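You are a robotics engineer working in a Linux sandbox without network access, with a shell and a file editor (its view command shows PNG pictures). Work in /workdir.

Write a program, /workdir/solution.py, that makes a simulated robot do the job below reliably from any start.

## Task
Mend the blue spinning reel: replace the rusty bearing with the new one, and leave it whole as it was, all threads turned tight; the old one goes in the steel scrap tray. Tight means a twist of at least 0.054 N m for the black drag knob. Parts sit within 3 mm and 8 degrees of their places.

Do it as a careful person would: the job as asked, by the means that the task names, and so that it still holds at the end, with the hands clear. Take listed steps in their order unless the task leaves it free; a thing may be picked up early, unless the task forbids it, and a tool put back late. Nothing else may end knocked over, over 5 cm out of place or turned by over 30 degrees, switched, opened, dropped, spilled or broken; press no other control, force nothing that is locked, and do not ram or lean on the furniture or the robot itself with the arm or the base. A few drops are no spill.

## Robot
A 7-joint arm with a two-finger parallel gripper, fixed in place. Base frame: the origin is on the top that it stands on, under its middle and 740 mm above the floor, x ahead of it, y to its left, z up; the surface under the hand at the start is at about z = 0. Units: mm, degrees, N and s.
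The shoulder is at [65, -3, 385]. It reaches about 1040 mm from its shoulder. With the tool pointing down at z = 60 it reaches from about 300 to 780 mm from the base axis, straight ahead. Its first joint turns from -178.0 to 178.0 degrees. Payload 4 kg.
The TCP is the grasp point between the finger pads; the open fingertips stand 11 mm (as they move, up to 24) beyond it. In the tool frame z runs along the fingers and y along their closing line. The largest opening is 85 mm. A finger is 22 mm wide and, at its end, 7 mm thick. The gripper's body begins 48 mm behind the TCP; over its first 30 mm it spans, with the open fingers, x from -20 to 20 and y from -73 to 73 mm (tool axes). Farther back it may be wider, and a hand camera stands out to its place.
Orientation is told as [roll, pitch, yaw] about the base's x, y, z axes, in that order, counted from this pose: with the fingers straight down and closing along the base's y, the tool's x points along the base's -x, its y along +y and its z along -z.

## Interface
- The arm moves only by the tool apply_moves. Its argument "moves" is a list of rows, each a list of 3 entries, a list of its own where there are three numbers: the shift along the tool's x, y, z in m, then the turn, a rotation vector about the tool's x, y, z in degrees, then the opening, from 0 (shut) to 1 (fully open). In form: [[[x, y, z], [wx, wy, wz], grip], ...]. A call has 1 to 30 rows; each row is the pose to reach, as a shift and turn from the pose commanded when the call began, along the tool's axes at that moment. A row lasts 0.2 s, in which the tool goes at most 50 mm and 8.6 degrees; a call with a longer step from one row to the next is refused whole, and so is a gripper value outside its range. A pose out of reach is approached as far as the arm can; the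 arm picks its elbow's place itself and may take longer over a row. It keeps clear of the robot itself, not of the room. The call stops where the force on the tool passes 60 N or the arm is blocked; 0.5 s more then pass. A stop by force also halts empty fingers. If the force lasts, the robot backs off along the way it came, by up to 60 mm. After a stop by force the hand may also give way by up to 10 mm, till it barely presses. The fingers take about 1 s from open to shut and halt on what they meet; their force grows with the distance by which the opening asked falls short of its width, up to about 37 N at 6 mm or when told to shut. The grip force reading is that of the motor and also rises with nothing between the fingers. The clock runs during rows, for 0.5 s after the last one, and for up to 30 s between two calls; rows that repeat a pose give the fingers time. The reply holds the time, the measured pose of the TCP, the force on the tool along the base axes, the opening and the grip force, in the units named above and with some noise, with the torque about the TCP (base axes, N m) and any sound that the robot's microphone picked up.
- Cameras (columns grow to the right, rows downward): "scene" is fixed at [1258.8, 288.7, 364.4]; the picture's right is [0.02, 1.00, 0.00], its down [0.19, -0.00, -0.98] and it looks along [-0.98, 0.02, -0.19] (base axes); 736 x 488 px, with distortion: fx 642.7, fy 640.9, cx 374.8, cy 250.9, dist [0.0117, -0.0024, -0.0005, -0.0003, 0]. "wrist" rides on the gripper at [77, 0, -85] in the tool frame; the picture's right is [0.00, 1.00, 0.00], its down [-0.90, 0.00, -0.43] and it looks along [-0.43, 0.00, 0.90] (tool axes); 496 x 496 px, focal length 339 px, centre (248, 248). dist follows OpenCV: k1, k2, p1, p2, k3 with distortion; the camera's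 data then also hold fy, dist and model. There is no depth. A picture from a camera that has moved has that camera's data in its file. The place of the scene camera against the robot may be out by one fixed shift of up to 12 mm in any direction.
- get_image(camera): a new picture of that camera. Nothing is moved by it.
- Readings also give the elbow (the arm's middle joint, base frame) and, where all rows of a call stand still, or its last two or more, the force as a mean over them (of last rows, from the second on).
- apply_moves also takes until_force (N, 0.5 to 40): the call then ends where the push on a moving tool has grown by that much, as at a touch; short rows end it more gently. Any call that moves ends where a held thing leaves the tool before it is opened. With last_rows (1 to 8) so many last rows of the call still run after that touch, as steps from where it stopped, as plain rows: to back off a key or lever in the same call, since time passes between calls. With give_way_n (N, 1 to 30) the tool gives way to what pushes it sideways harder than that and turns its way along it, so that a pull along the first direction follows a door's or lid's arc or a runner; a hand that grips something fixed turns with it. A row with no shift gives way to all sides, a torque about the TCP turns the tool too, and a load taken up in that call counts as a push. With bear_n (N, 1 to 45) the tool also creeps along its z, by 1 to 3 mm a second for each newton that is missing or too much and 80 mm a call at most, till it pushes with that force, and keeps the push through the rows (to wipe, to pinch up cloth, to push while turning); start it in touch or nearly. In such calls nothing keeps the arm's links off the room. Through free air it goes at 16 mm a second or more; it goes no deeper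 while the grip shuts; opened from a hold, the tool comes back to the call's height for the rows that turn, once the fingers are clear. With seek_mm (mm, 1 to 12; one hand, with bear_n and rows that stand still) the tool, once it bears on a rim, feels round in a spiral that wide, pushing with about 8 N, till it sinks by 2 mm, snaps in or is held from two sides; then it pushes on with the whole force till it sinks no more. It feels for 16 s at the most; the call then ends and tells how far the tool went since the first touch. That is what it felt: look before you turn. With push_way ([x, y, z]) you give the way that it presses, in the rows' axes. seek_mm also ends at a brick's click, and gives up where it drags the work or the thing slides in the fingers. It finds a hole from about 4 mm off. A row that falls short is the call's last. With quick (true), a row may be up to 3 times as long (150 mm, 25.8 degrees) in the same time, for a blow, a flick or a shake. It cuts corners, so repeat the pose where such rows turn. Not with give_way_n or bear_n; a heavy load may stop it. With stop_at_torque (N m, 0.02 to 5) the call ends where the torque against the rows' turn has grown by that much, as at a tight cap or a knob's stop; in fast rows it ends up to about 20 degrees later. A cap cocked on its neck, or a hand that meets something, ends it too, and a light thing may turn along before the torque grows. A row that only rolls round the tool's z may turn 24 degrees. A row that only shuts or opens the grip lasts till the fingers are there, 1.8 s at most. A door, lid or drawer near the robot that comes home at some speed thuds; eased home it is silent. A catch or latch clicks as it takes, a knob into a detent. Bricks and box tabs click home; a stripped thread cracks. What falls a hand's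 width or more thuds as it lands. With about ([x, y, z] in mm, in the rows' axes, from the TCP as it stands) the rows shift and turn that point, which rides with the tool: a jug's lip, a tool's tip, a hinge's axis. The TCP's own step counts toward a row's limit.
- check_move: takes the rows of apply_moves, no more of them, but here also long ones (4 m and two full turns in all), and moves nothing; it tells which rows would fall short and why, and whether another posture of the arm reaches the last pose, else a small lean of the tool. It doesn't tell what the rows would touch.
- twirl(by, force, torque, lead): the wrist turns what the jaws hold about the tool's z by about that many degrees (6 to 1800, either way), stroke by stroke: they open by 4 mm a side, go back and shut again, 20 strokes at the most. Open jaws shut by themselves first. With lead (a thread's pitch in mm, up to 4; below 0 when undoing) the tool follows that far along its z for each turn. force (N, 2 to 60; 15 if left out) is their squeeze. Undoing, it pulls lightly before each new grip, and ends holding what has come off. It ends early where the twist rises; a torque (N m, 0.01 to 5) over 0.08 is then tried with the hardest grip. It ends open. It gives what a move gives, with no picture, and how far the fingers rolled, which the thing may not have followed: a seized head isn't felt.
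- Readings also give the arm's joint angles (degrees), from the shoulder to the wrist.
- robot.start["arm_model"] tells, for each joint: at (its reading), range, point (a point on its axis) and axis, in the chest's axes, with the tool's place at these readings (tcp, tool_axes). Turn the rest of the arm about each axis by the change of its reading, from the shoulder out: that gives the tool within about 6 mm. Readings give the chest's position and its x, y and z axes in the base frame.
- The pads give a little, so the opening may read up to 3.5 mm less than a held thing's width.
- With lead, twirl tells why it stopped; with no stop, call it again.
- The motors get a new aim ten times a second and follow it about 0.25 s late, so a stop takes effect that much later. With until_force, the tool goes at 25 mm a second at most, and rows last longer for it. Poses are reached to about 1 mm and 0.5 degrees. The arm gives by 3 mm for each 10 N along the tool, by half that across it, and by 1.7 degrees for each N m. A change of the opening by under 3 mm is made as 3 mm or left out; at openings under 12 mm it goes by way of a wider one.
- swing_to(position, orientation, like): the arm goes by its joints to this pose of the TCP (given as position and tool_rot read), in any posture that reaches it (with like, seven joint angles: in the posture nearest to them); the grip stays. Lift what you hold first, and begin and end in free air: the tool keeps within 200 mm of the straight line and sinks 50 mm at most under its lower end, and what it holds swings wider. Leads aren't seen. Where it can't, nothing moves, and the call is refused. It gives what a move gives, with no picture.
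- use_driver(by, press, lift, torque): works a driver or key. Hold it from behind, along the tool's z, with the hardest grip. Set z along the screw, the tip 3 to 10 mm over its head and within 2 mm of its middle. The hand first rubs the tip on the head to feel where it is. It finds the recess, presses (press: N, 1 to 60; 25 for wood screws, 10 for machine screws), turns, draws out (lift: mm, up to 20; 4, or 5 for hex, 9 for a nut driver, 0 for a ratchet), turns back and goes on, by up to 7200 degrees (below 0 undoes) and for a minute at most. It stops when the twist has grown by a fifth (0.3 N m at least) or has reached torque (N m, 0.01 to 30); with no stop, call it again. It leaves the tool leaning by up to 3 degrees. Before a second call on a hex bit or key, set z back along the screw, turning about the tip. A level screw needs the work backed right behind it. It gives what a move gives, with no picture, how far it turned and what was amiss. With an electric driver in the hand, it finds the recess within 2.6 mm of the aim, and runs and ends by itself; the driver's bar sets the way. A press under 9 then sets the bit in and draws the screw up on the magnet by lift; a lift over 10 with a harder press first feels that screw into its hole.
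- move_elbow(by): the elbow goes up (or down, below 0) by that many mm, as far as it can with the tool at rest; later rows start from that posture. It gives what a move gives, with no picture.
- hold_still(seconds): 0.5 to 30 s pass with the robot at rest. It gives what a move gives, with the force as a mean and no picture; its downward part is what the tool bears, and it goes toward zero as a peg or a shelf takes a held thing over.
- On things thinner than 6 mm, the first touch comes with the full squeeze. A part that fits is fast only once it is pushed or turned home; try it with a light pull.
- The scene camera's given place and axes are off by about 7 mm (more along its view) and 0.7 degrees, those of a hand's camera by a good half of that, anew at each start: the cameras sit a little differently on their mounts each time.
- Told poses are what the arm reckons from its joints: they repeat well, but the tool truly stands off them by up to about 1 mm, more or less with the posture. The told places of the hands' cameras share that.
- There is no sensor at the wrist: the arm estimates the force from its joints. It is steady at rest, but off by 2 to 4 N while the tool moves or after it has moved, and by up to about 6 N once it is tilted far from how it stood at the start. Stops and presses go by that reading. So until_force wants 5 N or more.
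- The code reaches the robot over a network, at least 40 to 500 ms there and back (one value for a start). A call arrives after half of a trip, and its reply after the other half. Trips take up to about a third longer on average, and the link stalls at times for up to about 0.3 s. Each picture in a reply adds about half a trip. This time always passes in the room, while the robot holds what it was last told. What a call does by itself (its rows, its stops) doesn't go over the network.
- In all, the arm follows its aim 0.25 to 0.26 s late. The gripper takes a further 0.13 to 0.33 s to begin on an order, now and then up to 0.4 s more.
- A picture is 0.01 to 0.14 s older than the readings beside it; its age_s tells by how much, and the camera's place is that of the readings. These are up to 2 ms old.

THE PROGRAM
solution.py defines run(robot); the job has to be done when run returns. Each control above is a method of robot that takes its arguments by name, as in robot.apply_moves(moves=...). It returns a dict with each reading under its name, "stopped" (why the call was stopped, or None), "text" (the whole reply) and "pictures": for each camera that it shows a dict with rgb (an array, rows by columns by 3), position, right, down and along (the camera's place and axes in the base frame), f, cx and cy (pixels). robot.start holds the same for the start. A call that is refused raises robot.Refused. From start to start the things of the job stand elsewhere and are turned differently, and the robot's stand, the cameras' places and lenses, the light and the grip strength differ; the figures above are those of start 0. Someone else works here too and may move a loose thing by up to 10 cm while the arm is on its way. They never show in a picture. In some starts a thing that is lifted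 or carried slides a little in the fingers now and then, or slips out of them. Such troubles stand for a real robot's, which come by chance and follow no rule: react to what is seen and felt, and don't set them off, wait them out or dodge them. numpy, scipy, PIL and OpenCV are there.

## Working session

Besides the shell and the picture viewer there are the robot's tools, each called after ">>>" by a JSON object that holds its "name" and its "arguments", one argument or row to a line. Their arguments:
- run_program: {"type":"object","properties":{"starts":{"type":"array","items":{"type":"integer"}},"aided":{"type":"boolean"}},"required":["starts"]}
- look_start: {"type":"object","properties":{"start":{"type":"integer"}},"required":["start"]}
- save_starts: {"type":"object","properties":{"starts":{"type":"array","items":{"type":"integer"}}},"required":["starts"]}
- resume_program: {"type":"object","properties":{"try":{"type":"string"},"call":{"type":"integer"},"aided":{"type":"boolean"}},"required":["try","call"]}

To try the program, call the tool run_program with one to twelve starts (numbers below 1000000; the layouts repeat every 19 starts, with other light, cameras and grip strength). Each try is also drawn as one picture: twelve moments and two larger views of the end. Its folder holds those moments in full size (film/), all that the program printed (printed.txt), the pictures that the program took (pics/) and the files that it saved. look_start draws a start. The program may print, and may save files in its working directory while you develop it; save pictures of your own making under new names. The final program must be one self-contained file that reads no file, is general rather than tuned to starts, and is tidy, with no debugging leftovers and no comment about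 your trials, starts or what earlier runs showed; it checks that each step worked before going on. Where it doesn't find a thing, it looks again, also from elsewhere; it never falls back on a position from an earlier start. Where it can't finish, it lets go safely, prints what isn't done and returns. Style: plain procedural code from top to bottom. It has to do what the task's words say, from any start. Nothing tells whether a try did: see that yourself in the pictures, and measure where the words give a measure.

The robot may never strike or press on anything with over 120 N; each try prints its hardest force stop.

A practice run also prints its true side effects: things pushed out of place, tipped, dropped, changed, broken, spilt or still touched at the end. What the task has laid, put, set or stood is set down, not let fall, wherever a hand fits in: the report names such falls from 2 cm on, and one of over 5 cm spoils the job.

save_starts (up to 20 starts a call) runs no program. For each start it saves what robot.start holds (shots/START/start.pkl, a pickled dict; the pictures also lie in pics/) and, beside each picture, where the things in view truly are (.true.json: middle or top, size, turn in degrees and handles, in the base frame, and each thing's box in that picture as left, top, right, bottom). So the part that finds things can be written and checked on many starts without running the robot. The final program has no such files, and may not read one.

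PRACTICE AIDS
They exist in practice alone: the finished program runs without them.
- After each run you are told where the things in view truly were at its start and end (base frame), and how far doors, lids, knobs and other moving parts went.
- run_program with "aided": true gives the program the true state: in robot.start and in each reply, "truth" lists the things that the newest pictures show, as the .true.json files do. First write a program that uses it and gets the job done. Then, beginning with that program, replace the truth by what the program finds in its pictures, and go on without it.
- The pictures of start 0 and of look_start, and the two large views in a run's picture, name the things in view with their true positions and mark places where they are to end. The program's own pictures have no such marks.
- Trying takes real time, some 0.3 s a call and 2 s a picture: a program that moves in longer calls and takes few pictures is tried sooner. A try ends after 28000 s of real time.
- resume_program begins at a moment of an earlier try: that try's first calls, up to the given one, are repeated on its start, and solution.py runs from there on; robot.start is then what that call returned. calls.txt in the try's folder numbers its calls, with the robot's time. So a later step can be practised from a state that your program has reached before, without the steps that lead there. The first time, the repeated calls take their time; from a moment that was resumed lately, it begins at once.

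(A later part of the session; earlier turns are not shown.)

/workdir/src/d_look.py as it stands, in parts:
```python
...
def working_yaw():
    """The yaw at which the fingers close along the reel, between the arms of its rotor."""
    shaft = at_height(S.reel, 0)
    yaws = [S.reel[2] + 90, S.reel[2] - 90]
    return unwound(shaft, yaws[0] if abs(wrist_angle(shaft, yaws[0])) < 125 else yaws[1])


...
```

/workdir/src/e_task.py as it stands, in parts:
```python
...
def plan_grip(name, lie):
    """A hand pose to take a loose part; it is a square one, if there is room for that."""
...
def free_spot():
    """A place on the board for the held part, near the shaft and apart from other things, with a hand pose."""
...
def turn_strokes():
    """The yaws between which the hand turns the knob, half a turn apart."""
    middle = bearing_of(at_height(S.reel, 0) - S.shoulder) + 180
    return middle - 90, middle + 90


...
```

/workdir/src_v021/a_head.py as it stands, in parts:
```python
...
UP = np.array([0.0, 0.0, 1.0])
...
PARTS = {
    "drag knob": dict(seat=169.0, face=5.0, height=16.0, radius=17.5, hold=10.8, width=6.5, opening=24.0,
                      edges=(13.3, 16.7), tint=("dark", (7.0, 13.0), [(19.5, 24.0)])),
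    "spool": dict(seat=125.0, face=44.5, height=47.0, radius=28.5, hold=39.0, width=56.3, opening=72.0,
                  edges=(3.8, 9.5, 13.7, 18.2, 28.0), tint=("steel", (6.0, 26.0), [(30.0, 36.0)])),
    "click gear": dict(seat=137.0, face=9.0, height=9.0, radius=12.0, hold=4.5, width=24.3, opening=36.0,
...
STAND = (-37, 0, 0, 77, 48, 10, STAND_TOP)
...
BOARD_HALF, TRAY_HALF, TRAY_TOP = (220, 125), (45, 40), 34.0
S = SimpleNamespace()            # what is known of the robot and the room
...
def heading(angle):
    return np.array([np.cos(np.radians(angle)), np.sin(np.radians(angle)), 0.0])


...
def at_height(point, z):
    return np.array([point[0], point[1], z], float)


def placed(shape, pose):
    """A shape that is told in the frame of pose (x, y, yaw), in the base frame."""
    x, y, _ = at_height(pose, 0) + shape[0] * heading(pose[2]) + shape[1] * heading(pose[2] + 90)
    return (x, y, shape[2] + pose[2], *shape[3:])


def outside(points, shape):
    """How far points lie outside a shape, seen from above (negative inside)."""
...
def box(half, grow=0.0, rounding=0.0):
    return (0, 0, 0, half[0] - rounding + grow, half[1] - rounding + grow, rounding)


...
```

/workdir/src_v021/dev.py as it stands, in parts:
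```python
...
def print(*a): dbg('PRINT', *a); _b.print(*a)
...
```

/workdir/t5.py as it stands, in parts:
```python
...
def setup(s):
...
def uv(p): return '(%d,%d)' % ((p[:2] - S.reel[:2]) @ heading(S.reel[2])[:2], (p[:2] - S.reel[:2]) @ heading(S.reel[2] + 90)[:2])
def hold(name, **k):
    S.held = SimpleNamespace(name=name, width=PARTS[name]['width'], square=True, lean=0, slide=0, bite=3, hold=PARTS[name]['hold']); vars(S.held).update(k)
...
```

View /workdir/runs/022_start66/film.png

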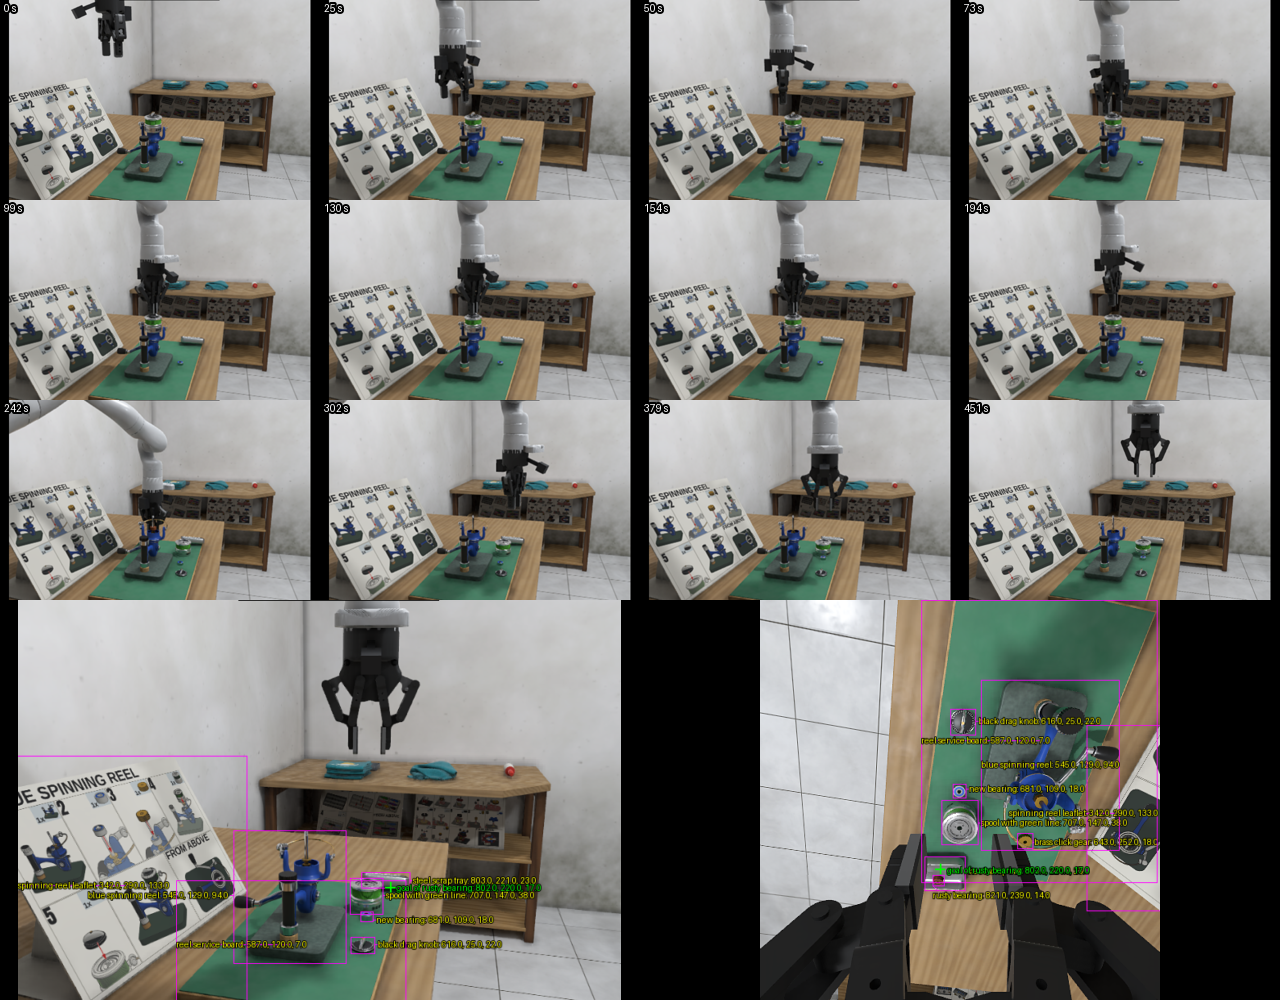

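```bash
cd /workdir && cat > t24.py <<'EOF'
import t5,sys
from t5 import *
from multiprocessing import Pool
t5.fin_direction=lambda picture,face: picture
def plan(name,place,fin):
    lie=SimpleNamespace(face=place+PARTS[name]['face']*UP,tilt=0,toward=0,axes=np.eye(3),pictures=[fin])
    try: return plan_grip(name,lie)
    except Setback: return None
def go(s):
    rng=np.random.default_rng(s); t=setup(s); c=np.array(t['new bearing']['centre'],float); out=[]
    S.places['new bearing']=S.last_seen['new bearing']=at_height(c,14 if c[2]>12 else 0)
    for name in ('drag knob','spool','click gear'):
        S.yaw=working_yaw() if name!='drag knob' else turn_strokes()[1]
        hold(name); spot,pos,pose=free_spot(); S.places[name]=spot; S.parked_at[name]=pose.yaw
    S.held=None; S.yaw=working_yaw(); board=placed(box(BOARD_HALF),S.board)
    for name in ('new bearing','click gear','spool','drag knob'):
        home=S.places.pop(name); r=PARTS[name]['radius']; k=0
        for _ in range(300):
            p=home+rng.uniform(40,100)*heading(rng.uniform(0,360))
            if (outside(p,board)>-r*0.3 if home[2]>5 else outside(p,board)<r) or outside(p,placed(STAND,S.reel))<r+2 or outside(p,placed(box(TRAY_HALF),S.tray))<r+2: continue
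            if any(math.dist(p[:2],q[:2])<r+2+PARTS[o]['radius'] for o,q in S.places.items()): continue
            fin=rng.uniform(0,180); g=plan(name,p,fin); g2=g
            if g is None or g.room<3:
                keep_=dict(S.places); S.places.clear(); g2=plan(name,p,fin); S.places.update(keep_)
            out.append((s,name,uv(p),g and round(g.room,1),g2 and round(g2.room,1))); k+=1
            if k==12: break
    return out
if __name__=='__main__':
    with Pool(2) as p: R=sum(p.map(go,range(19)),[])
    for name in ('new bearing','click gear','spool','drag knob'):
        r=[x for x in R if x[1]==name]
        print(name,len(r),'none',sum(x[3] is None for x in r),'tight',sum(x[3] is not None and x[3]<3 for x in r),'| alone: none',sum(x[4] is None for x in r),'tight',sum(x[4] is not None and x[4]<3 for x in r))
        print('   ',[(x[0],x[2],x[3],x[4]) for x in r if x[4] is None])
EOF
time python3 t24.py
```

```text
new bearing 228 none 20 tight 19 | alone: none 8 tight 7
    [(0, '(70,-13)', None, None), (2, '(2,-72)', None, None), (2, '(-1,-72)', None, None), (4, '(69,-50)', None, None), (7, '(55,-68)', None, None), (10, '(138,-34)', None, None), (15, '(82,3)', None, None), (15, '(68,4)', None, None)]
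click gear 228 none 20 tight 15 | alone: none 13 tight 13
    [(0, '(39,92)', None, None), (2, '(65,-63)', None, None), (3, '(-20,-73)', None, None), (4, '(117,-7)', None, None), (7, '(56,-66)', None, None), (9, '(64,39)', None, None), (11, '(60,-60)', None, None), (11, '(59,-65)', None, None), (12, '(68,-12)', None, None), (12, '(70,-3)', None, None), (13, '(-145,8)', None, None), (15, '(70,-25)', None, None), (16, '(47,78)', None, None)]
spool 228 none 0 tight 1 | alone: none 0 tight 1
    []
drag knob 228 none 1 tight 6 | alone: none 1 tight 6
    [(11, '(37,-78)', None, None)]
real	0m48.352s
user	1m32.683s
sys	0m0.136s
```

```bash
cd /workdir && ls && cp -r src src_v022 && cat src/a_head.py && cat src/e_task.py
```

```text
S1.png
S2.png
W.png
body.py
build.sh
e1.py
e2.py
ed.py
fix.py
lib0.py
lint.py
m.png
m1.png
m2.png
mkres.py
mont.py
moved.py
pics
pl.py
res.py
runs
shots
solution.py
src
src_v015
src_v016
src_v019
src_v021
start0
t1.py
t10.py
t11.py
t12.py
t13.py
t14.py
t15.py
t16.py
t17.py
t18.py
t19.py
t2.py
t20.py
t21.py
t22.py
t23.py
t24.py
t3.py
t4.py
t5.py
t6.py
t7.py
t8.py
t9.py
v.py
vis0.py
"""Replace the rusty bearing of the blue spinning reel.

The drag knob, the spool and the click gear come off the shaft and are parked on the board,
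the rusty bearing goes into the scrap tray, and the reel is built up again on the new bearing.
Lengths are in mm and angles in degrees, in the base frame unless a comment says otherwise.
"""
import itertools
import math
from types import SimpleNamespace

import cv2
import numpy as np
from scipy.optimize import least_squares
from scipy.spatial.transform import Rotation

UP = np.array([0.0, 0.0, 1.0])
BOARD_TOP, STAND_TOP, TRAY_FLOOR, SHAFT_TOP = 14.0, 32.0, 18.0, 174.0
TRAVEL_Z = 232.0                 # the fingertips pass over the reel when the TCP is this high
THREAD_PITCH, THREAD_LENGTH = 1.0, 4.925
MAT_COLOUR = (0.59, 1.0, 0.78)   # red, green and blue of the board's mat in white light
TIGHT_TWIST = 0.3                # N m; well over the 0.054 asked and over the reading's noise

# seat: height of the part's underside on the reel. face: height of its round pattern over its
# underside. hold: height at which it is gripped. width: what the jaws read when they hold it.
# edges: radii of the face's circles. tint: a colour, its band, and the bands that lack it.
BEARING = dict(seat=128.0, face=9.0, height=9.0, radius=10.0, hold=4.5, width=19.7, opening=32.0,
               edges=(3.2, 5.0, 8.0, 10.0))
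PARTS = {
    "drag knob": dict(seat=169.0, face=5.0, height=16.0, radius=17.5, hold=10.8, width=6.5, opening=24.0,
                      edges=(13.3, 16.7), tint=("dark", (7.0, 13.0), [(19.5, 24.0)])),
    "spool": dict(seat=125.0, face=44.5, height=47.0, radius=28.5, hold=39.0, width=56.3, opening=72.0,
                  edges=(3.8, 9.5, 13.7, 18.2, 28.0), tint=("steel", (6.0, 26.0), [(30.0, 36.0)])),
    "click gear": dict(seat=137.0, face=9.0, height=9.0, radius=12.0, hold=4.5, width=24.3, opening=36.0,
                       edges=(3.3, 11.4), tint=("brass", (4.0, 11.0), [(0.0, 2.8), (12.5, 15.0)])),
    "rusty bearing": dict(BEARING, tint=("rust", (3.5, 10.0), [(11.0, 14.0)])),
    "new bearing": dict(BEARING, tint=("blue", (5.2, 7.8), [(3.2, 4.8), (8.3, 10.0)])),
    "collar": dict(seat=128.0, face=0.0, radius=7.5, edges=(7.5,), tint=("brass", (3.5, 7.0), [(8.0, 11.0)])),
}
KNOB_RIM = (4.5, 35.0, 47.0)     # hold, width and opening for a grip on the knob's rim

# The reel is told from its shaft, with x toward the bail and y toward the crank.
# Rods have a radius and corners: the post, leg, body, rotor, rotor arms, bail, crank and handle.
REEL_RODS = [(14, [(-95, 0, 32), (-95, 0, 126)]), (11, [(-85, 0, 86), (-20, 0, 78)]),
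             (24, [(-2, 0, 58), (-2, 0, 80)]), (31, [(0, 0, 116), (0, 0, 162)]),
             (10, [(0, -37, 134), (0, -34, 104), (0, 34, 104), (0, 38, 134), (21, 51, 138)]),
             (4, [(0, -46, 134), (26, -41, 138), (45, -25, 142), (55, 2, 144), (50, 28, 143), (36, 46, 140)]),
             (7, [(-2, 20, 72), (-2, 38, 72), (-59, 60, 72)]), (11, [(-59, 74, 72), (-59, 88, 72)])]
# Shapes are rounded boxes: x, y, yaw, half length, half width, rounding, top.
STAND = (-37, 0, 0, 77, 48, 10, STAND_TOP)
# The leaflet leans away from the board's edge on the side of the crank.
LEAFLET_SHAPES = [(0, 330 + 25 * i, 0, 340, 200, 0, min(55 * (i + 1), 270)) for i in range(5)]
BOARD_HALF, TRAY_HALF, TRAY_TOP = (220, 125), (45, 40), 34.0

S = SimpleNamespace()            # what is known of the robot and the room


class Setback(Exception):
    """A step went wrong in a way that another attempt may put right."""


class GiveUp(Exception):
    """The job cannot be finished."""


# ---------------------------------------------------------------- geometry

def wrap(angle, period=360.0):
    return (angle + period / 2) % period - period / 2


def heading(angle):
    return np.array([np.cos(np.radians(angle)), np.sin(np.radians(angle)), 0.0])


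def bearing_of(vector):
    return float(np.degrees(np.arctan2(vector[1], vector[0])))


def at_height(point, z):
    return np.array([point[0], point[1], z], float)


def placed(shape, pose):
    """A shape that is told in the frame of pose (x, y, yaw), in the base frame."""
    x, y, _ = at_height(pose, 0) + shape[0] * heading(pose[2]) + shape[1] * heading(pose[2] + 90)
    return (x, y, shape[2] + pose[2], *shape[3:])


def outside(points, shape):
    """How far points lie outside a shape, seen from above (negative inside)."""
    offset = np.asarray(points)[..., :2] - shape[:2]
    along = np.abs(offset @ heading(shape[2])[:2]) - shape[3]
    across = np.abs(offset @ heading(shape[2] + 90)[:2]) - shape[4]
    corner = np.hypot(np.maximum(along, 0), np.maximum(across, 0))
    return corner + np.minimum(np.maximum(along, across), 0) - shape[5]


def disc(radius):
    return (0, 0, 0, 0, 0, radius)


def box(half, grow=0.0, rounding=0.0):
    return (0, 0, 0, half[0] - rounding + grow, half[1] - rounding + grow, rounding)


def rods_as_balls(rods, pose):
    """Balls (x, y, z, radius) in the base frame that fill rods told in the frame of pose."""
    return np.array([(*placed((x, y, 0), pose)[:2], z, radius) for radius, corners in rods
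                     for start, end in zip(corners, corners[1:])
                     for x, y, z in np.linspace(start, end, 2 + int(math.dist(start, end) / max(5, 0.6 * radius)))])


def gap_to(points, balls):
    """How far points lie from the nearest of some balls, seen from above."""
    return np.min([np.linalg.norm(points[..., :2] - ball[:2], axis=-1) - ball[3] for ball in balls], axis=0)


def tilted(tilt, toward):
    """Axes of a face whose normal (the third column) leans by tilt toward a direction."""
    return Rotation.from_rotvec(tilt * heading(toward + 90), degrees=True).as_matrix()


# ---------------------------------------------------------------- handling parts

def close_on(name, underside, width=None, square=True):
    """Shut the fingers on a part whose underside is at a height, and check that they hold it."""
    width = PARTS[name]["width"] if width is None else width
    found = set_grip(0)
    if abs(found - width) > (2.5 if square else 4.0):
        set_grip(max(found + 12, PARTS[name]["opening"]))
        raise Setback(f"the fingers closed to {found} mm and missed the {name}")
    S.held = SimpleNamespace(name=name, width=found, drop=S.position[2] - underside, square=square,
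                             lean=0.0, slide=0.0, bite=3.0, hold=PARTS[name]["hold"], offset=np.zeros(3))
    S.places.pop(name, None)


def let_go():
    name, width = S.held.name, S.held.width
    S.held = None
    S.parked_at[name] = S.yaw
    set_grip(max(width + 11, PARTS[name]["opening"] - 4))


def reach_for(position, force=7.0, tries=2):
    """Go straight to a position by feel; tells whether nothing was in the way."""
    for _ in range(tries):
        distance = np.linalg.norm(position - S.aim)
        if distance < 1 or feel(distance, force, way=(position - S.aim) / distance) < 1.5:
            return True
    return False


def lower(position, early, late):
    """Come down to a touch that is due between early mm over and late mm under a position."""
    if not reach_for(position + early * UP, 8.0, 3):
        return False
    for _ in range(3):
        if feel(S.aim[2] - position[2] + late, 5.5, 1.5, -UP) == 0 or S.position[2] < position[2] + 1.5:
            break
    return True


def grip_options(name, lie, yaws):
    """The ways to have a loose part between the pads, each with its cost; a square grip is the cheapest."""
    options = []
    for yaw, lean, depth in itertools.product(yaws, np.arange(-60, 61, 7.5), (3.0, 1.5)):
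        slant = lean - slope_along(lie, yaw)
        askew = bool(lie.tilt or lean or depth < 3)
        cost = 45 * askew + 0.4 * abs(slant) + 10 * (3 - depth)
        if name in ("click gear", "spool"):                  # as it was set down, so that it goes back as it was
            cost += 38 * (askew or abs(wrap(yaw - S.parked_at.get(name, yaw))) > 1)
        cost += sum(max(0, 60 - 2 * np.hypot(wrap(yaw - a), lean - b)) for a, b in S.failed_grips)
        if abs(slant) < (91 if lie.tilt == 90 else 62) and abs(slope_along(lie, yaw + 90)) < 6:
            options.append((cost, yaw, lean, *((0.0, 2 * depth) if lie.tilt == 90 else between_pads(slant, depth))))
    return options


def slope_along(lie, yaw):
    """The lean of a hand at a yaw that stands square to a part's face."""
    return lie.tilt * np.cos(np.radians(yaw - lie.toward))


def plan_grip(name, lie):
    """A hand pose to take a loose part; it is a square one, if there is room for that."""
    part = PARTS[name]
    all_round = (lie.toward if lie.tilt else S.parked_at.get(name, 0.0)) + np.arange(0, 360, 10)
    holds = [(0, all_round, part["height"] / 2 if lie.tilt == 90 else part["hold"], part["width"], part["opening"])]
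    if name == "drag knob":                                  # by its fin, or else by its rim
        fin = fin_direction(lie.pictures[-1], lie.face)
        holds = [(0, (fin, fin + 180), *holds[0][2:]), (70, all_round, *KNOB_RIM)]
    grips = []
    for extra, yaws, hold, width, opening in holds:
        if not grips or grips[0].cost > extra:
            point = lie.face + (hold - part["face"]) * lie.axes[:, 2]
            grip = choose_pose(point, width, opening, grip_options(name, lie, yaws), (name,))
            if grip:
                vars(grip).update(cost=grip.cost + extra, hold=hold, width=width, opening=opening,
                                  square=not (extra or lie.tilt or grip.lean) and grip.bite == 3)
                grips.append(grip)
    if not grips:
        raise Setback(f"there is no room to grip the {name}")
    return min(grips, key=lambda grip: grip.cost)


def pick_up(name):
    """Find a loose part and take hold of it; it may not sit square in the fingers."""
    part = PARTS[name]
    lie = find_part(name)
    if lie is None:
        raise GiveUp(f"the {name} was not found")
    grip = plan_grip(name, lie)
    dbg("grasp", name, grip)  #D
    way = hand_axes(grip.yaw, grip.lean)[:, 2]
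    to_grip = (grip.hold - part["face"]) * lie.axes[:, 2] + grip.offset
    come_before(lie.face + to_grip, grip.yaw, grip.lean, 55, grip.opening)
    see_again(name, lie)
    if name == "drag knob" and grip.square:
        move(S.aim, S.yaw + wrap(fin_direction(lie.pictures[-1], lie.face) - S.yaw, 180))
    position = lie.face + to_grip
    free = reach_for(position - (part["height"] - grip.hold + 8) * way)
    if free:                                                 # the fingertips are now just over the part
        see_again(name, lie)
        if math.dist(lie.face + to_grip, position) > 3:
            raise Setback(f"the {name} has moved")
    S.failed_grips.append((grip.yaw, grip.lean))
    if not (free and reach_for(position)):
        S.tray_is_stale = True
        raise Setback(f"the fingers met something beside the {name}")
    close_on(name, lie.face[2] - part["face"], grip.width, grip.square)
    vars(S.held).update(lean=grip.lean - slope_along(lie, grip.yaw), slide=grip.slide, bite=grip.bite, hold=grip.hold)
    if not grip.lean:
        move(S.aim + 25 * UP, step=8)
    elif not (reach_for(S.aim + 2 * UP) and reach_for(S.aim - 50 * way, 9.0)):
        let_go()
        raise Setback(f"the {name} caught on something")
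    S.failed_grips.clear()


def free_spot():
    """A place on the board for the held part, near the shaft and apart from other things, with a hand pose."""
    held, part = S.held, PARTS[S.held.name]
    offsets = grid(220, 10).reshape(-1, 2)
    spots = at_height(S.board, BOARD_TOP) + offsets @ (heading(S.board[2]), heading(S.board[2] + 90))
    spots = spots[outside(spots, placed(box(BOARD_HALF), S.board)) < -part["radius"] - 6]
    cost = np.linalg.norm(spots[:, :2] - S.reel[:2], axis=1)
    cost += 60 * (outside(spots, placed(LEAFLET_SHAPES[0], S.reel)) < 75)
    apart = 46 if held.name == "spool" else 30
    gaps = [(gap_to(spots, [ball]), max(apart, ball[3] + 3)) for ball in part_balls()]
    gaps += [(gap_to(spots, reel_balls()), 14 if held.square else 50), (outside(spots, placed(STAND, S.reel)), 14),
             (outside(spots, placed(box(TRAY_HALF), S.tray)), apart)]
    if not held.square:
        cost += 150 * (np.linalg.norm((spots - S.last_seen[held.name])[:, :2], axis=1) < 30)
    for gap, wanted in gaps:
        cost += 5 * np.maximum(wanted + part["radius"] - gap, 0) + 1e4 * (gap < part["radius"] + 6)

    yaws = S.yaw + np.arange(-180, 180, 15)
    square_grips = [(0, yaw, 0.0, 0.0, 3.0) for yaw in yaws]
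    leans = [held.lean - np.clip(held.lean, -less, less) for less in range(0, 41, 10)]
    best = None
    for index in np.argsort(cost)[:150]:
        if cost[index] > 1e4 or (best and cost[index] > best[0]):
            break
        pose = choose_pose(spots[index] + part["hold"] * UP, part["width"], part["opening"], square_grips)
        if pose is None or pose.room < (6 if held.square else 9):
            continue                                         # it could not be picked up squarely from there
        point = spots[index] + held.hold * UP
        for lean in [] if held.square else leans:            # what slant is left, the part loses as it is let go
            slant = np.radians(abs(lean - held.lean))
            point = spots[index] + (held.hold * np.cos(slant) + part["radius"] * np.sin(slant)) * UP
            options = [(np.degrees(slant), yaw, lean, held.slide, held.bite) for yaw in yaws]
            pose = choose_pose(point + 3 * UP, held.width, held.width + 12, options)
            if pose:
                break
        if pose and (not best or cost[index] + 3 * pose.cost < best[0]):
            best = (cost[index] + 3 * pose.cost, spots[index], point + pose.offset, pose)
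    if best is None:
        raise GiveUp(f"there is no room on the board for the {held.name}")
    return best[1:]


def put_down():
    """Set the held part down on a free place of the board."""
    name, radius = S.held.name, PARTS[S.held.name]["radius"]
    for _ in range(6):
        spot, position, pose = free_spot()
        dbg("spot", name, spot, pose)  #D
        travel(within_reach(at_height(spot + 30 * heading(pose.yaw) * (name == "spool"), travel_height())), pose.yaw)
        picture = snap()
        colours, seen, points = flat_view(picture, spot, radius + 20, 1.0)
        seen &= (outside(points, (*spot[:2], 0, 0, 0, radius + 14)) < 0) & ~hidden(picture, points, obstacles())
        seen &= (outside(points, placed(box(BOARD_HALF), S.board)) < -7) & (outside(points, placed(STAND, S.reel)) > 8)
        taken = (tint(colours, "mat") < 0.2) & seen & (colours.min(axis=-1) > 0)
        dbg("  taken", taken.sum(), seen.sum())  #D
        if taken.sum() < 50:
            early = 7 if S.held.square else 14
            come_before(position + early * UP, pose.yaw, pose.lean, 45)
            if lower(position, early, 8):
                let_go()
                S.places[name] = S.last_seen[name] = spot
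                withdraw()
                return
        S.blocked.append((*spot[:2], BOARD_TOP + 15, radius + 10))
        S.tray_is_stale = True
    raise Setback(f"no free place was found for the {name}")


def fetch(name):
    """Pick a loose part up so that it sits square in the fingers, by way of a free place if need be."""
    for _ in range(4):
        pick_up(name)
        if S.held.square:
            return
        put_down()
    raise Setback(f"the {name} could not be gripped squarely")


def grip_position():
    """Where the TCP stands to grip the top part on the shaft."""
    part = PARTS[top_part()]
    return at_height(S.reel, part["seat"] + S.rise + part["hold"] - 3 + tip_reach(part["width"]))


def grip_top_part(yaw):
    """Bring the open fingers down round the top part on the shaft, and shut them."""
    name, position = top_part(), grip_position()
    come_before(position, yaw, 0.0, max(14, SHAFT_TOP + 32 - position[2]), PARTS[name]["opening"])
    if not reach_for(position):
        raise Setback(f"the fingers met something beside the {name}")
    close_on(name, PARTS[name]["seat"] + S.rise)


def lift_off_shaft():
    """Draw the held part up off the shaft; tells whether it came."""
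    for _ in range(3):
        if feel(S.aim[2] - S.held.drop - SHAFT_TOP - 6, 7.0) < 1:
            S.stack.pop()
            S.rise = 0.0
            return True
    return False


def turn_strokes():
    """The yaws between which the hand turns the knob, half a turn apart."""
    middle = bearing_of(at_height(S.reel, 0) - S.shoulder) + 180
    return middle - 90, middle + 90


def grip_fin():
    """Look at the knob on the shaft and take hold of its fin."""
    low, high = turn_strokes()
    picture = find_shaft(S.yaw if low <= S.yaw <= high else low + 90)
    fin = fin_direction(picture, top_face())
    S.first_turns.setdefault("drag knob", fin)
    grip_top_part(low + (fin - low) % 180)


def regrip_fin(yaw):
    """Open wider than the fin is long, turn the empty hand by half a turn to yaw, and grip again."""
    S.held = None
    set_grip(46)
    raise_elbow()
    if glide(grip_position(), yaw, 0.0, turn=13):
        raise Setback("the hand met something while it turned back")
    close_on("drag knob", PARTS["drag knob"]["seat"] + S.rise)


def turn_knob(yaw, turn, press=0.0, **options):
    """Turn the held knob about the shaft to a yaw, following its thread; tells whether it was stopped."""
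    start, z = S.yaw, S.position[2] - press
    shaft = S.aim + S.aim_axes @ S.held.offset
    yaws = np.linspace(start, yaw, int(np.ceil(abs(yaw - start) / turn)) + 1)
    way = [[*at_height(shaft - hand_axes(a) @ S.held.offset, z + THREAD_PITCH * (a - start) / 360), a, 0.0] for a in yaws]
    stopped = follow(np.array(way), **options)
    S.rise = float(np.clip(S.rise + THREAD_PITCH * (S.yaw - start) / 360, 0, THREAD_LENGTH))
    return stopped


def knob_is_free():
    """Pull lightly: a knob that is on its thread holds the hand back."""
    before = S.position[2]
    glide(at_height(S.aim, before + 2.6))
    dbg("pull", S.position[2] - before, S.reply["contact_force"], S.rise)  #D
    return S.position[2] - before > 0.8


def unscrew_knob():
    grip_fin()
    low, high = turn_strokes()
    for _ in range(20):
        if turn_knob(high, 13):
            raise Setback("the drag knob does not turn")
        if S.rise > THREAD_LENGTH - 1 and knob_is_free() and lift_off_shaft():
            return
        regrip_fin(low)
    raise GiveUp("the drag knob does not come off")


def take_off(name):
    """Take the top part off the shaft, and hold it."""
    if name == "drag knob":
        unscrew_knob()
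        return
    picture = find_shaft(working_yaw())
    if name == "spool":
        S.first_turns.setdefault(name, spool_spin(picture, top_face()))
    grip_top_part(working_yaw())
    if not lift_off_shaft():
        raise Setback(f"the {name} does not come off the shaft")


def bring_over_shaft(name, yaw):
    """Hold a part just over the tip of the shaft, with its bore in line; the spool is turned as it was at first."""
    for patience in (1.5, 2.5, 6.0):
        find_shaft(yaw)
        fetch(name)
        travel(at_height(S.reel, travel_height()), yaw)
        picture = snap()
        face = face_in_hand(picture)
        if face is not None:
            S.held.offset = S.axes.T @ at_height(face - S.position, 0)
        if face is not None and np.linalg.norm(S.held.offset * (1, 0.5, 0)) < patience:
            turn = wrap(S.first_turns[name] - spool_spin(picture, face), 120) if name == "spool" else 0.0
            yaw = S.yaw + turn * (abs(wrist_angle(S.aim, S.yaw + turn)) < 145)
            position = at_height(S.reel - hand_axes(yaw) @ S.held.offset, SHAFT_TOP + S.held.drop + 7)
            move(at_height(position, S.aim[2]), yaw)
            move(position, step=15)
            return
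        S.held.square = False
        put_down()
    raise Setback(f"the {name} does not sit square in the fingers")


def put_on(name):
    """Slide a loose part down the shaft to its seat, and let go of it."""
    bring_over_shaft(name, working_yaw())
    S.stack.append(name)
    seated = PARTS[name]["seat"] + S.held.drop
    feel(16, 5.5, 1.5)
    for _ in range(3):
        if S.position[2] < SHAFT_TOP + S.held.drop - 5:
            feel(S.position[2] - seated - 3, 6.0)
            feel(min(9, S.position[2] - seated + 5), 5.5, 1.5)
        if S.position[2] < seated + 2.5:
            break
        if not send([(S.aim, S.aim_axes)] * 3, bear_n=8, seek_mm=5):
            take_in(S.reply, as_aim=True)
            S.aim[2] -= 0.3 * S.reply["contact_force"][2]
            glide(at_height(S.aim, S.position[2]))
    dbg("seated", name, S.position[2] - seated)  #D
    if not seated - 4 < S.position[2] < seated + 8 and lift_off_shaft():
        raise Setback(f"the {name} does not come to rest on its seat")
    let_go()
    withdraw()


def is_tight(slack):
    """Turn on by single degrees: a knob that is home answers with a twist well over the slack reading."""
    for _ in range(3):
        twist = take_in(S.robot.hold_still(seconds=0.5))["torque"][2] - max(slack, 0.0)
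        dbg("twist", S.yaw, twist, slack, S.reply["width"], S.rise)  #D
        if twist > TIGHT_TWIST:
            print(f"The drag knob is tight: {twist:.2f} N m.")
            return True
        glide(S.aim, S.yaw - 1.5, turn=0.75)
    return False


def start_knob():
    """Set the knob on the shaft, so that its fin will end as it was, and turn it till its thread has caught."""
    low, _ = turn_strokes()
    fin = S.first_turns["drag knob"] + 360 * THREAD_LENGTH / THREAD_PITCH
    bring_over_shaft("drag knob", low + 50 + (fin - low - 50) % 180)
    if feel(13, 5.5, 1.0) == 0:
        raise Setback("the drag knob did not meet the shaft")
    dbg("knob touch", S.position[2] - S.held.drop)  #D
    S.stack.append("drag knob")
    S.rise = THREAD_LENGTH
    turn_knob(max(low - 50, S.yaw - 200), 7.5, press=1.5)
    if knob_is_free() and lift_off_shaft():
        raise Setback("the thread of the drag knob did not catch")


def tighten_knob():
    if not S.held:
        grip_fin()
    low, high = turn_strokes()
    slack = S.reply["torque"][2]
    for _ in range(18):
        if S.yaw < low + 1:
            regrip_fin(S.yaw + 180)
            slack = S.reply["torque"][2]
        if turn_knob(low, 13 if S.rise > 1.2 else 4, stop_at_torque=TIGHT_TWIST) and is_tight(slack):
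            S.rise = 0.0
            let_go()
            withdraw()
            return
    if knob_is_free():
        lift_off_shaft()
    raise Setback("the drag knob does not come tight")


def put_in_tray():
    """Set the held rusty bearing down on the floor of the tray."""
    held, poses = S.held, []
    options = [(0.7 * abs(lean), yaw, lean, held.slide, held.bite)
               for yaw in S.yaw + np.arange(-180, 180, 15) for lean in range(-30, 31, 5)]
    board = placed(box(BOARD_HALF), S.board)
    may_tip = outside(S.tray, board) < 2                     # it still lies flat, perhaps over the board's edge
    for u, v in itertools.product((0, -12, 12), (0, -10, 10)):
        point = at_height(placed((u, v, 0), S.tray), TRAY_FLOOR + 7)
        pose = choose_pose(point, held.width, held.width + 11, options)
        if pose:
            cost = pose.cost + 0.3 * np.hypot(u, v) + 3 * may_tip * max(0, outside(point, board) + 8)
            poses.append((cost, point + pose.offset - 2.5 * UP, pose))
    if not poses:
        raise Setback("there is no room for the hand over the scrap tray")
    _, position, pose = min(poses, key=lambda option: option[0])
    dbg("tray pose", position, pose)  #D
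    come_before(position + 9 * UP, pose.yaw, pose.lean, 66)
    score, tray = fit_tray(snap(), S.tray, 30)
    dbg("tray near", score, tray)  #D
    if score < 0.4 or np.linalg.norm(tray[:2] - S.tray[:2]) > 14 or not lower(position, 9, 14):
        raise Setback("the scrap tray is no longer where it was")
    let_go()
    S.last_seen[held.name] = at_height(S.position, TRAY_FLOOR)
    withdraw()


# ---------------------------------------------------------------- the steps of the job

def survey():
    find_board()
    calibrate_camera()
    find_tray()
    if find_part("new bearing") is None:
        raise GiveUp("the new bearing was not found")


def look_on_shaft(name):
    """See whether a part is on the shaft and how far over its seat, and keep both; tells whether it is."""
    S.stack = [other for other in S.stack if other != name]
    rise = height_on_shaft(name, top_part())
    S.stack += [name] * (rise is not None)
    S.rise = max(0.0, rise or 0.0)
    return rise is not None


def remove(name):
    """Take a part off the reel and park it."""
    if name in S.stack:
        take_off(name)
    if S.held:
        put_down()
    elif find_part(name) is None:
        raise GiveUp(f"the {name} is lost")


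def scrap(name):
    """Bring the rusty bearing into the tray, and see that it lies there."""
    find_tray()
    if name in S.stack:
        take_off(name)
    if not S.held:
        fetch(name)
    put_in_tray()
    check_scrap(name)


def check_scrap(name):
    if find_part(name) is None:
        raise GiveUp(f"the {name} is lost")
    find_tray()
    if outside(S.places[name], placed(box(TRAY_HALF), S.tray)) > -5:
        raise Setback(f"the {name} lies outside the scrap tray")


def fit(name):
    """Put a part on the shaft, and see that it is on its seat."""
    if S.held:
        put_down()
    if name not in S.stack:
        put_on(name)
    if not look_on_shaft(name):
        raise Setback(f"the {name} is not on the shaft")
    if S.rise > 2.5:
        take_off(name)
        raise Setback(f"the {name} was not on its seat")
    S.rise = 0.0


def screw_on(name):
    """Put the knob on, turn it tight, and see that it is down on the spool."""
    if S.held:
        put_down()
    if name not in S.stack:
        start_knob()
    tighten_knob()
    if not look_on_shaft(name):
        raise Setback("the drag knob is not on the shaft")
    if S.rise > 2.5:
        unscrew_knob()
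        raise Setback("the drag knob was tight but not down on the spool")


def attempt(step, *parts):
    """Do a step; after a setback, draw back and begin it anew."""
    for _ in range(7):
        try:
            if S.lost:
                look_on_shaft(S.lost)
                S.lost = None
            if S.tray_is_stale and not S.held:
                S.tray_is_stale, S.blocked = False, []
                find_tray()
            step(*parts)
            return
        except (Setback, S.robot.Refused) as setback:
            print(f"{setback}; trying again")
            draw_back()
    raise GiveUp("too many attempts failed")


def draw_back():
    """Go up and away; the knob is let go of if it is on its thread."""
    try:
        if S.held and S.held.name in S.stack:
            let_go()
        elif not S.held and S.reply["width"] < 20:
            set_grip(30)
        withdraw()
    except (Setback, S.robot.Refused) as setback:
        print(setback)


def leave():
    """Set down what is still in the hand, and take the hand clear of everything."""
    for _ in range(3):
        try:
            draw_back()
            if S.held:
                put_down()
            move(within_reach(at_height(S.aim, max(S.aim[2], 330))), lean=0.0)
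            return
        except (Setback, GiveUp, S.robot.Refused) as reason:
            print(reason)
    if S.held:
        feel(S.aim[2], 6.0)
        let_go()
        draw_back()


def run(robot):
    joints = np.array(robot.start["arm_model"]["point"]) + robot.start["chest position"]
    S.__dict__.clear()
    S.__dict__.update(
        robot=robot, grip=1.0, held=None, camera_error=np.zeros(6),
        shoulder=at_height(joints[0], joints[1][2]),
        links=np.linalg.norm(np.diff([*joints[1::2], robot.start["position"]], axis=0), axis=1),
        board=None, reel=None, tray=None, tray_is_stale=False, blocked=[], places={}, last_seen={},
        parked_at={}, failed_grips=[], entry=None, first_turns={}, lost=None, rise=0.0,
        stack=["rusty bearing", "click gear", "spool", "drag knob"])
    take_in(robot.start, as_aim=True)

    steps = [("find the reel, the tray and the new bearing", survey),
             ("take off the drag knob", remove, "drag knob"),
             ("take off the spool", remove, "spool"),
             ("take off the click gear", remove, "click gear"),
             ("put the rusty bearing in the scrap tray", scrap, "rusty bearing"),
             ("fit the new bearing", fit, "new bearing"),
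             ("fit the click gear", fit, "click gear"),
             ("fit the spool", fit, "spool"),
             ("screw the drag knob tight", screw_on, "drag knob")]
    undone = [words for words, *_ in steps]
    for words, step, *parts in steps:
        dbg("=====", words)  #D
        try:
            attempt(step, *parts)
            undone.remove(words)
        except GiveUp as reason:
            print(f"Could not {words}: {reason}.")
            if step is not scrap or S.stack or S.held:       # with the shaft bare, the reel can still be built up
                break
    leave()
    print(f"Not done: {'; '.join(undone)}." if undone else "The reel is mended.")
```

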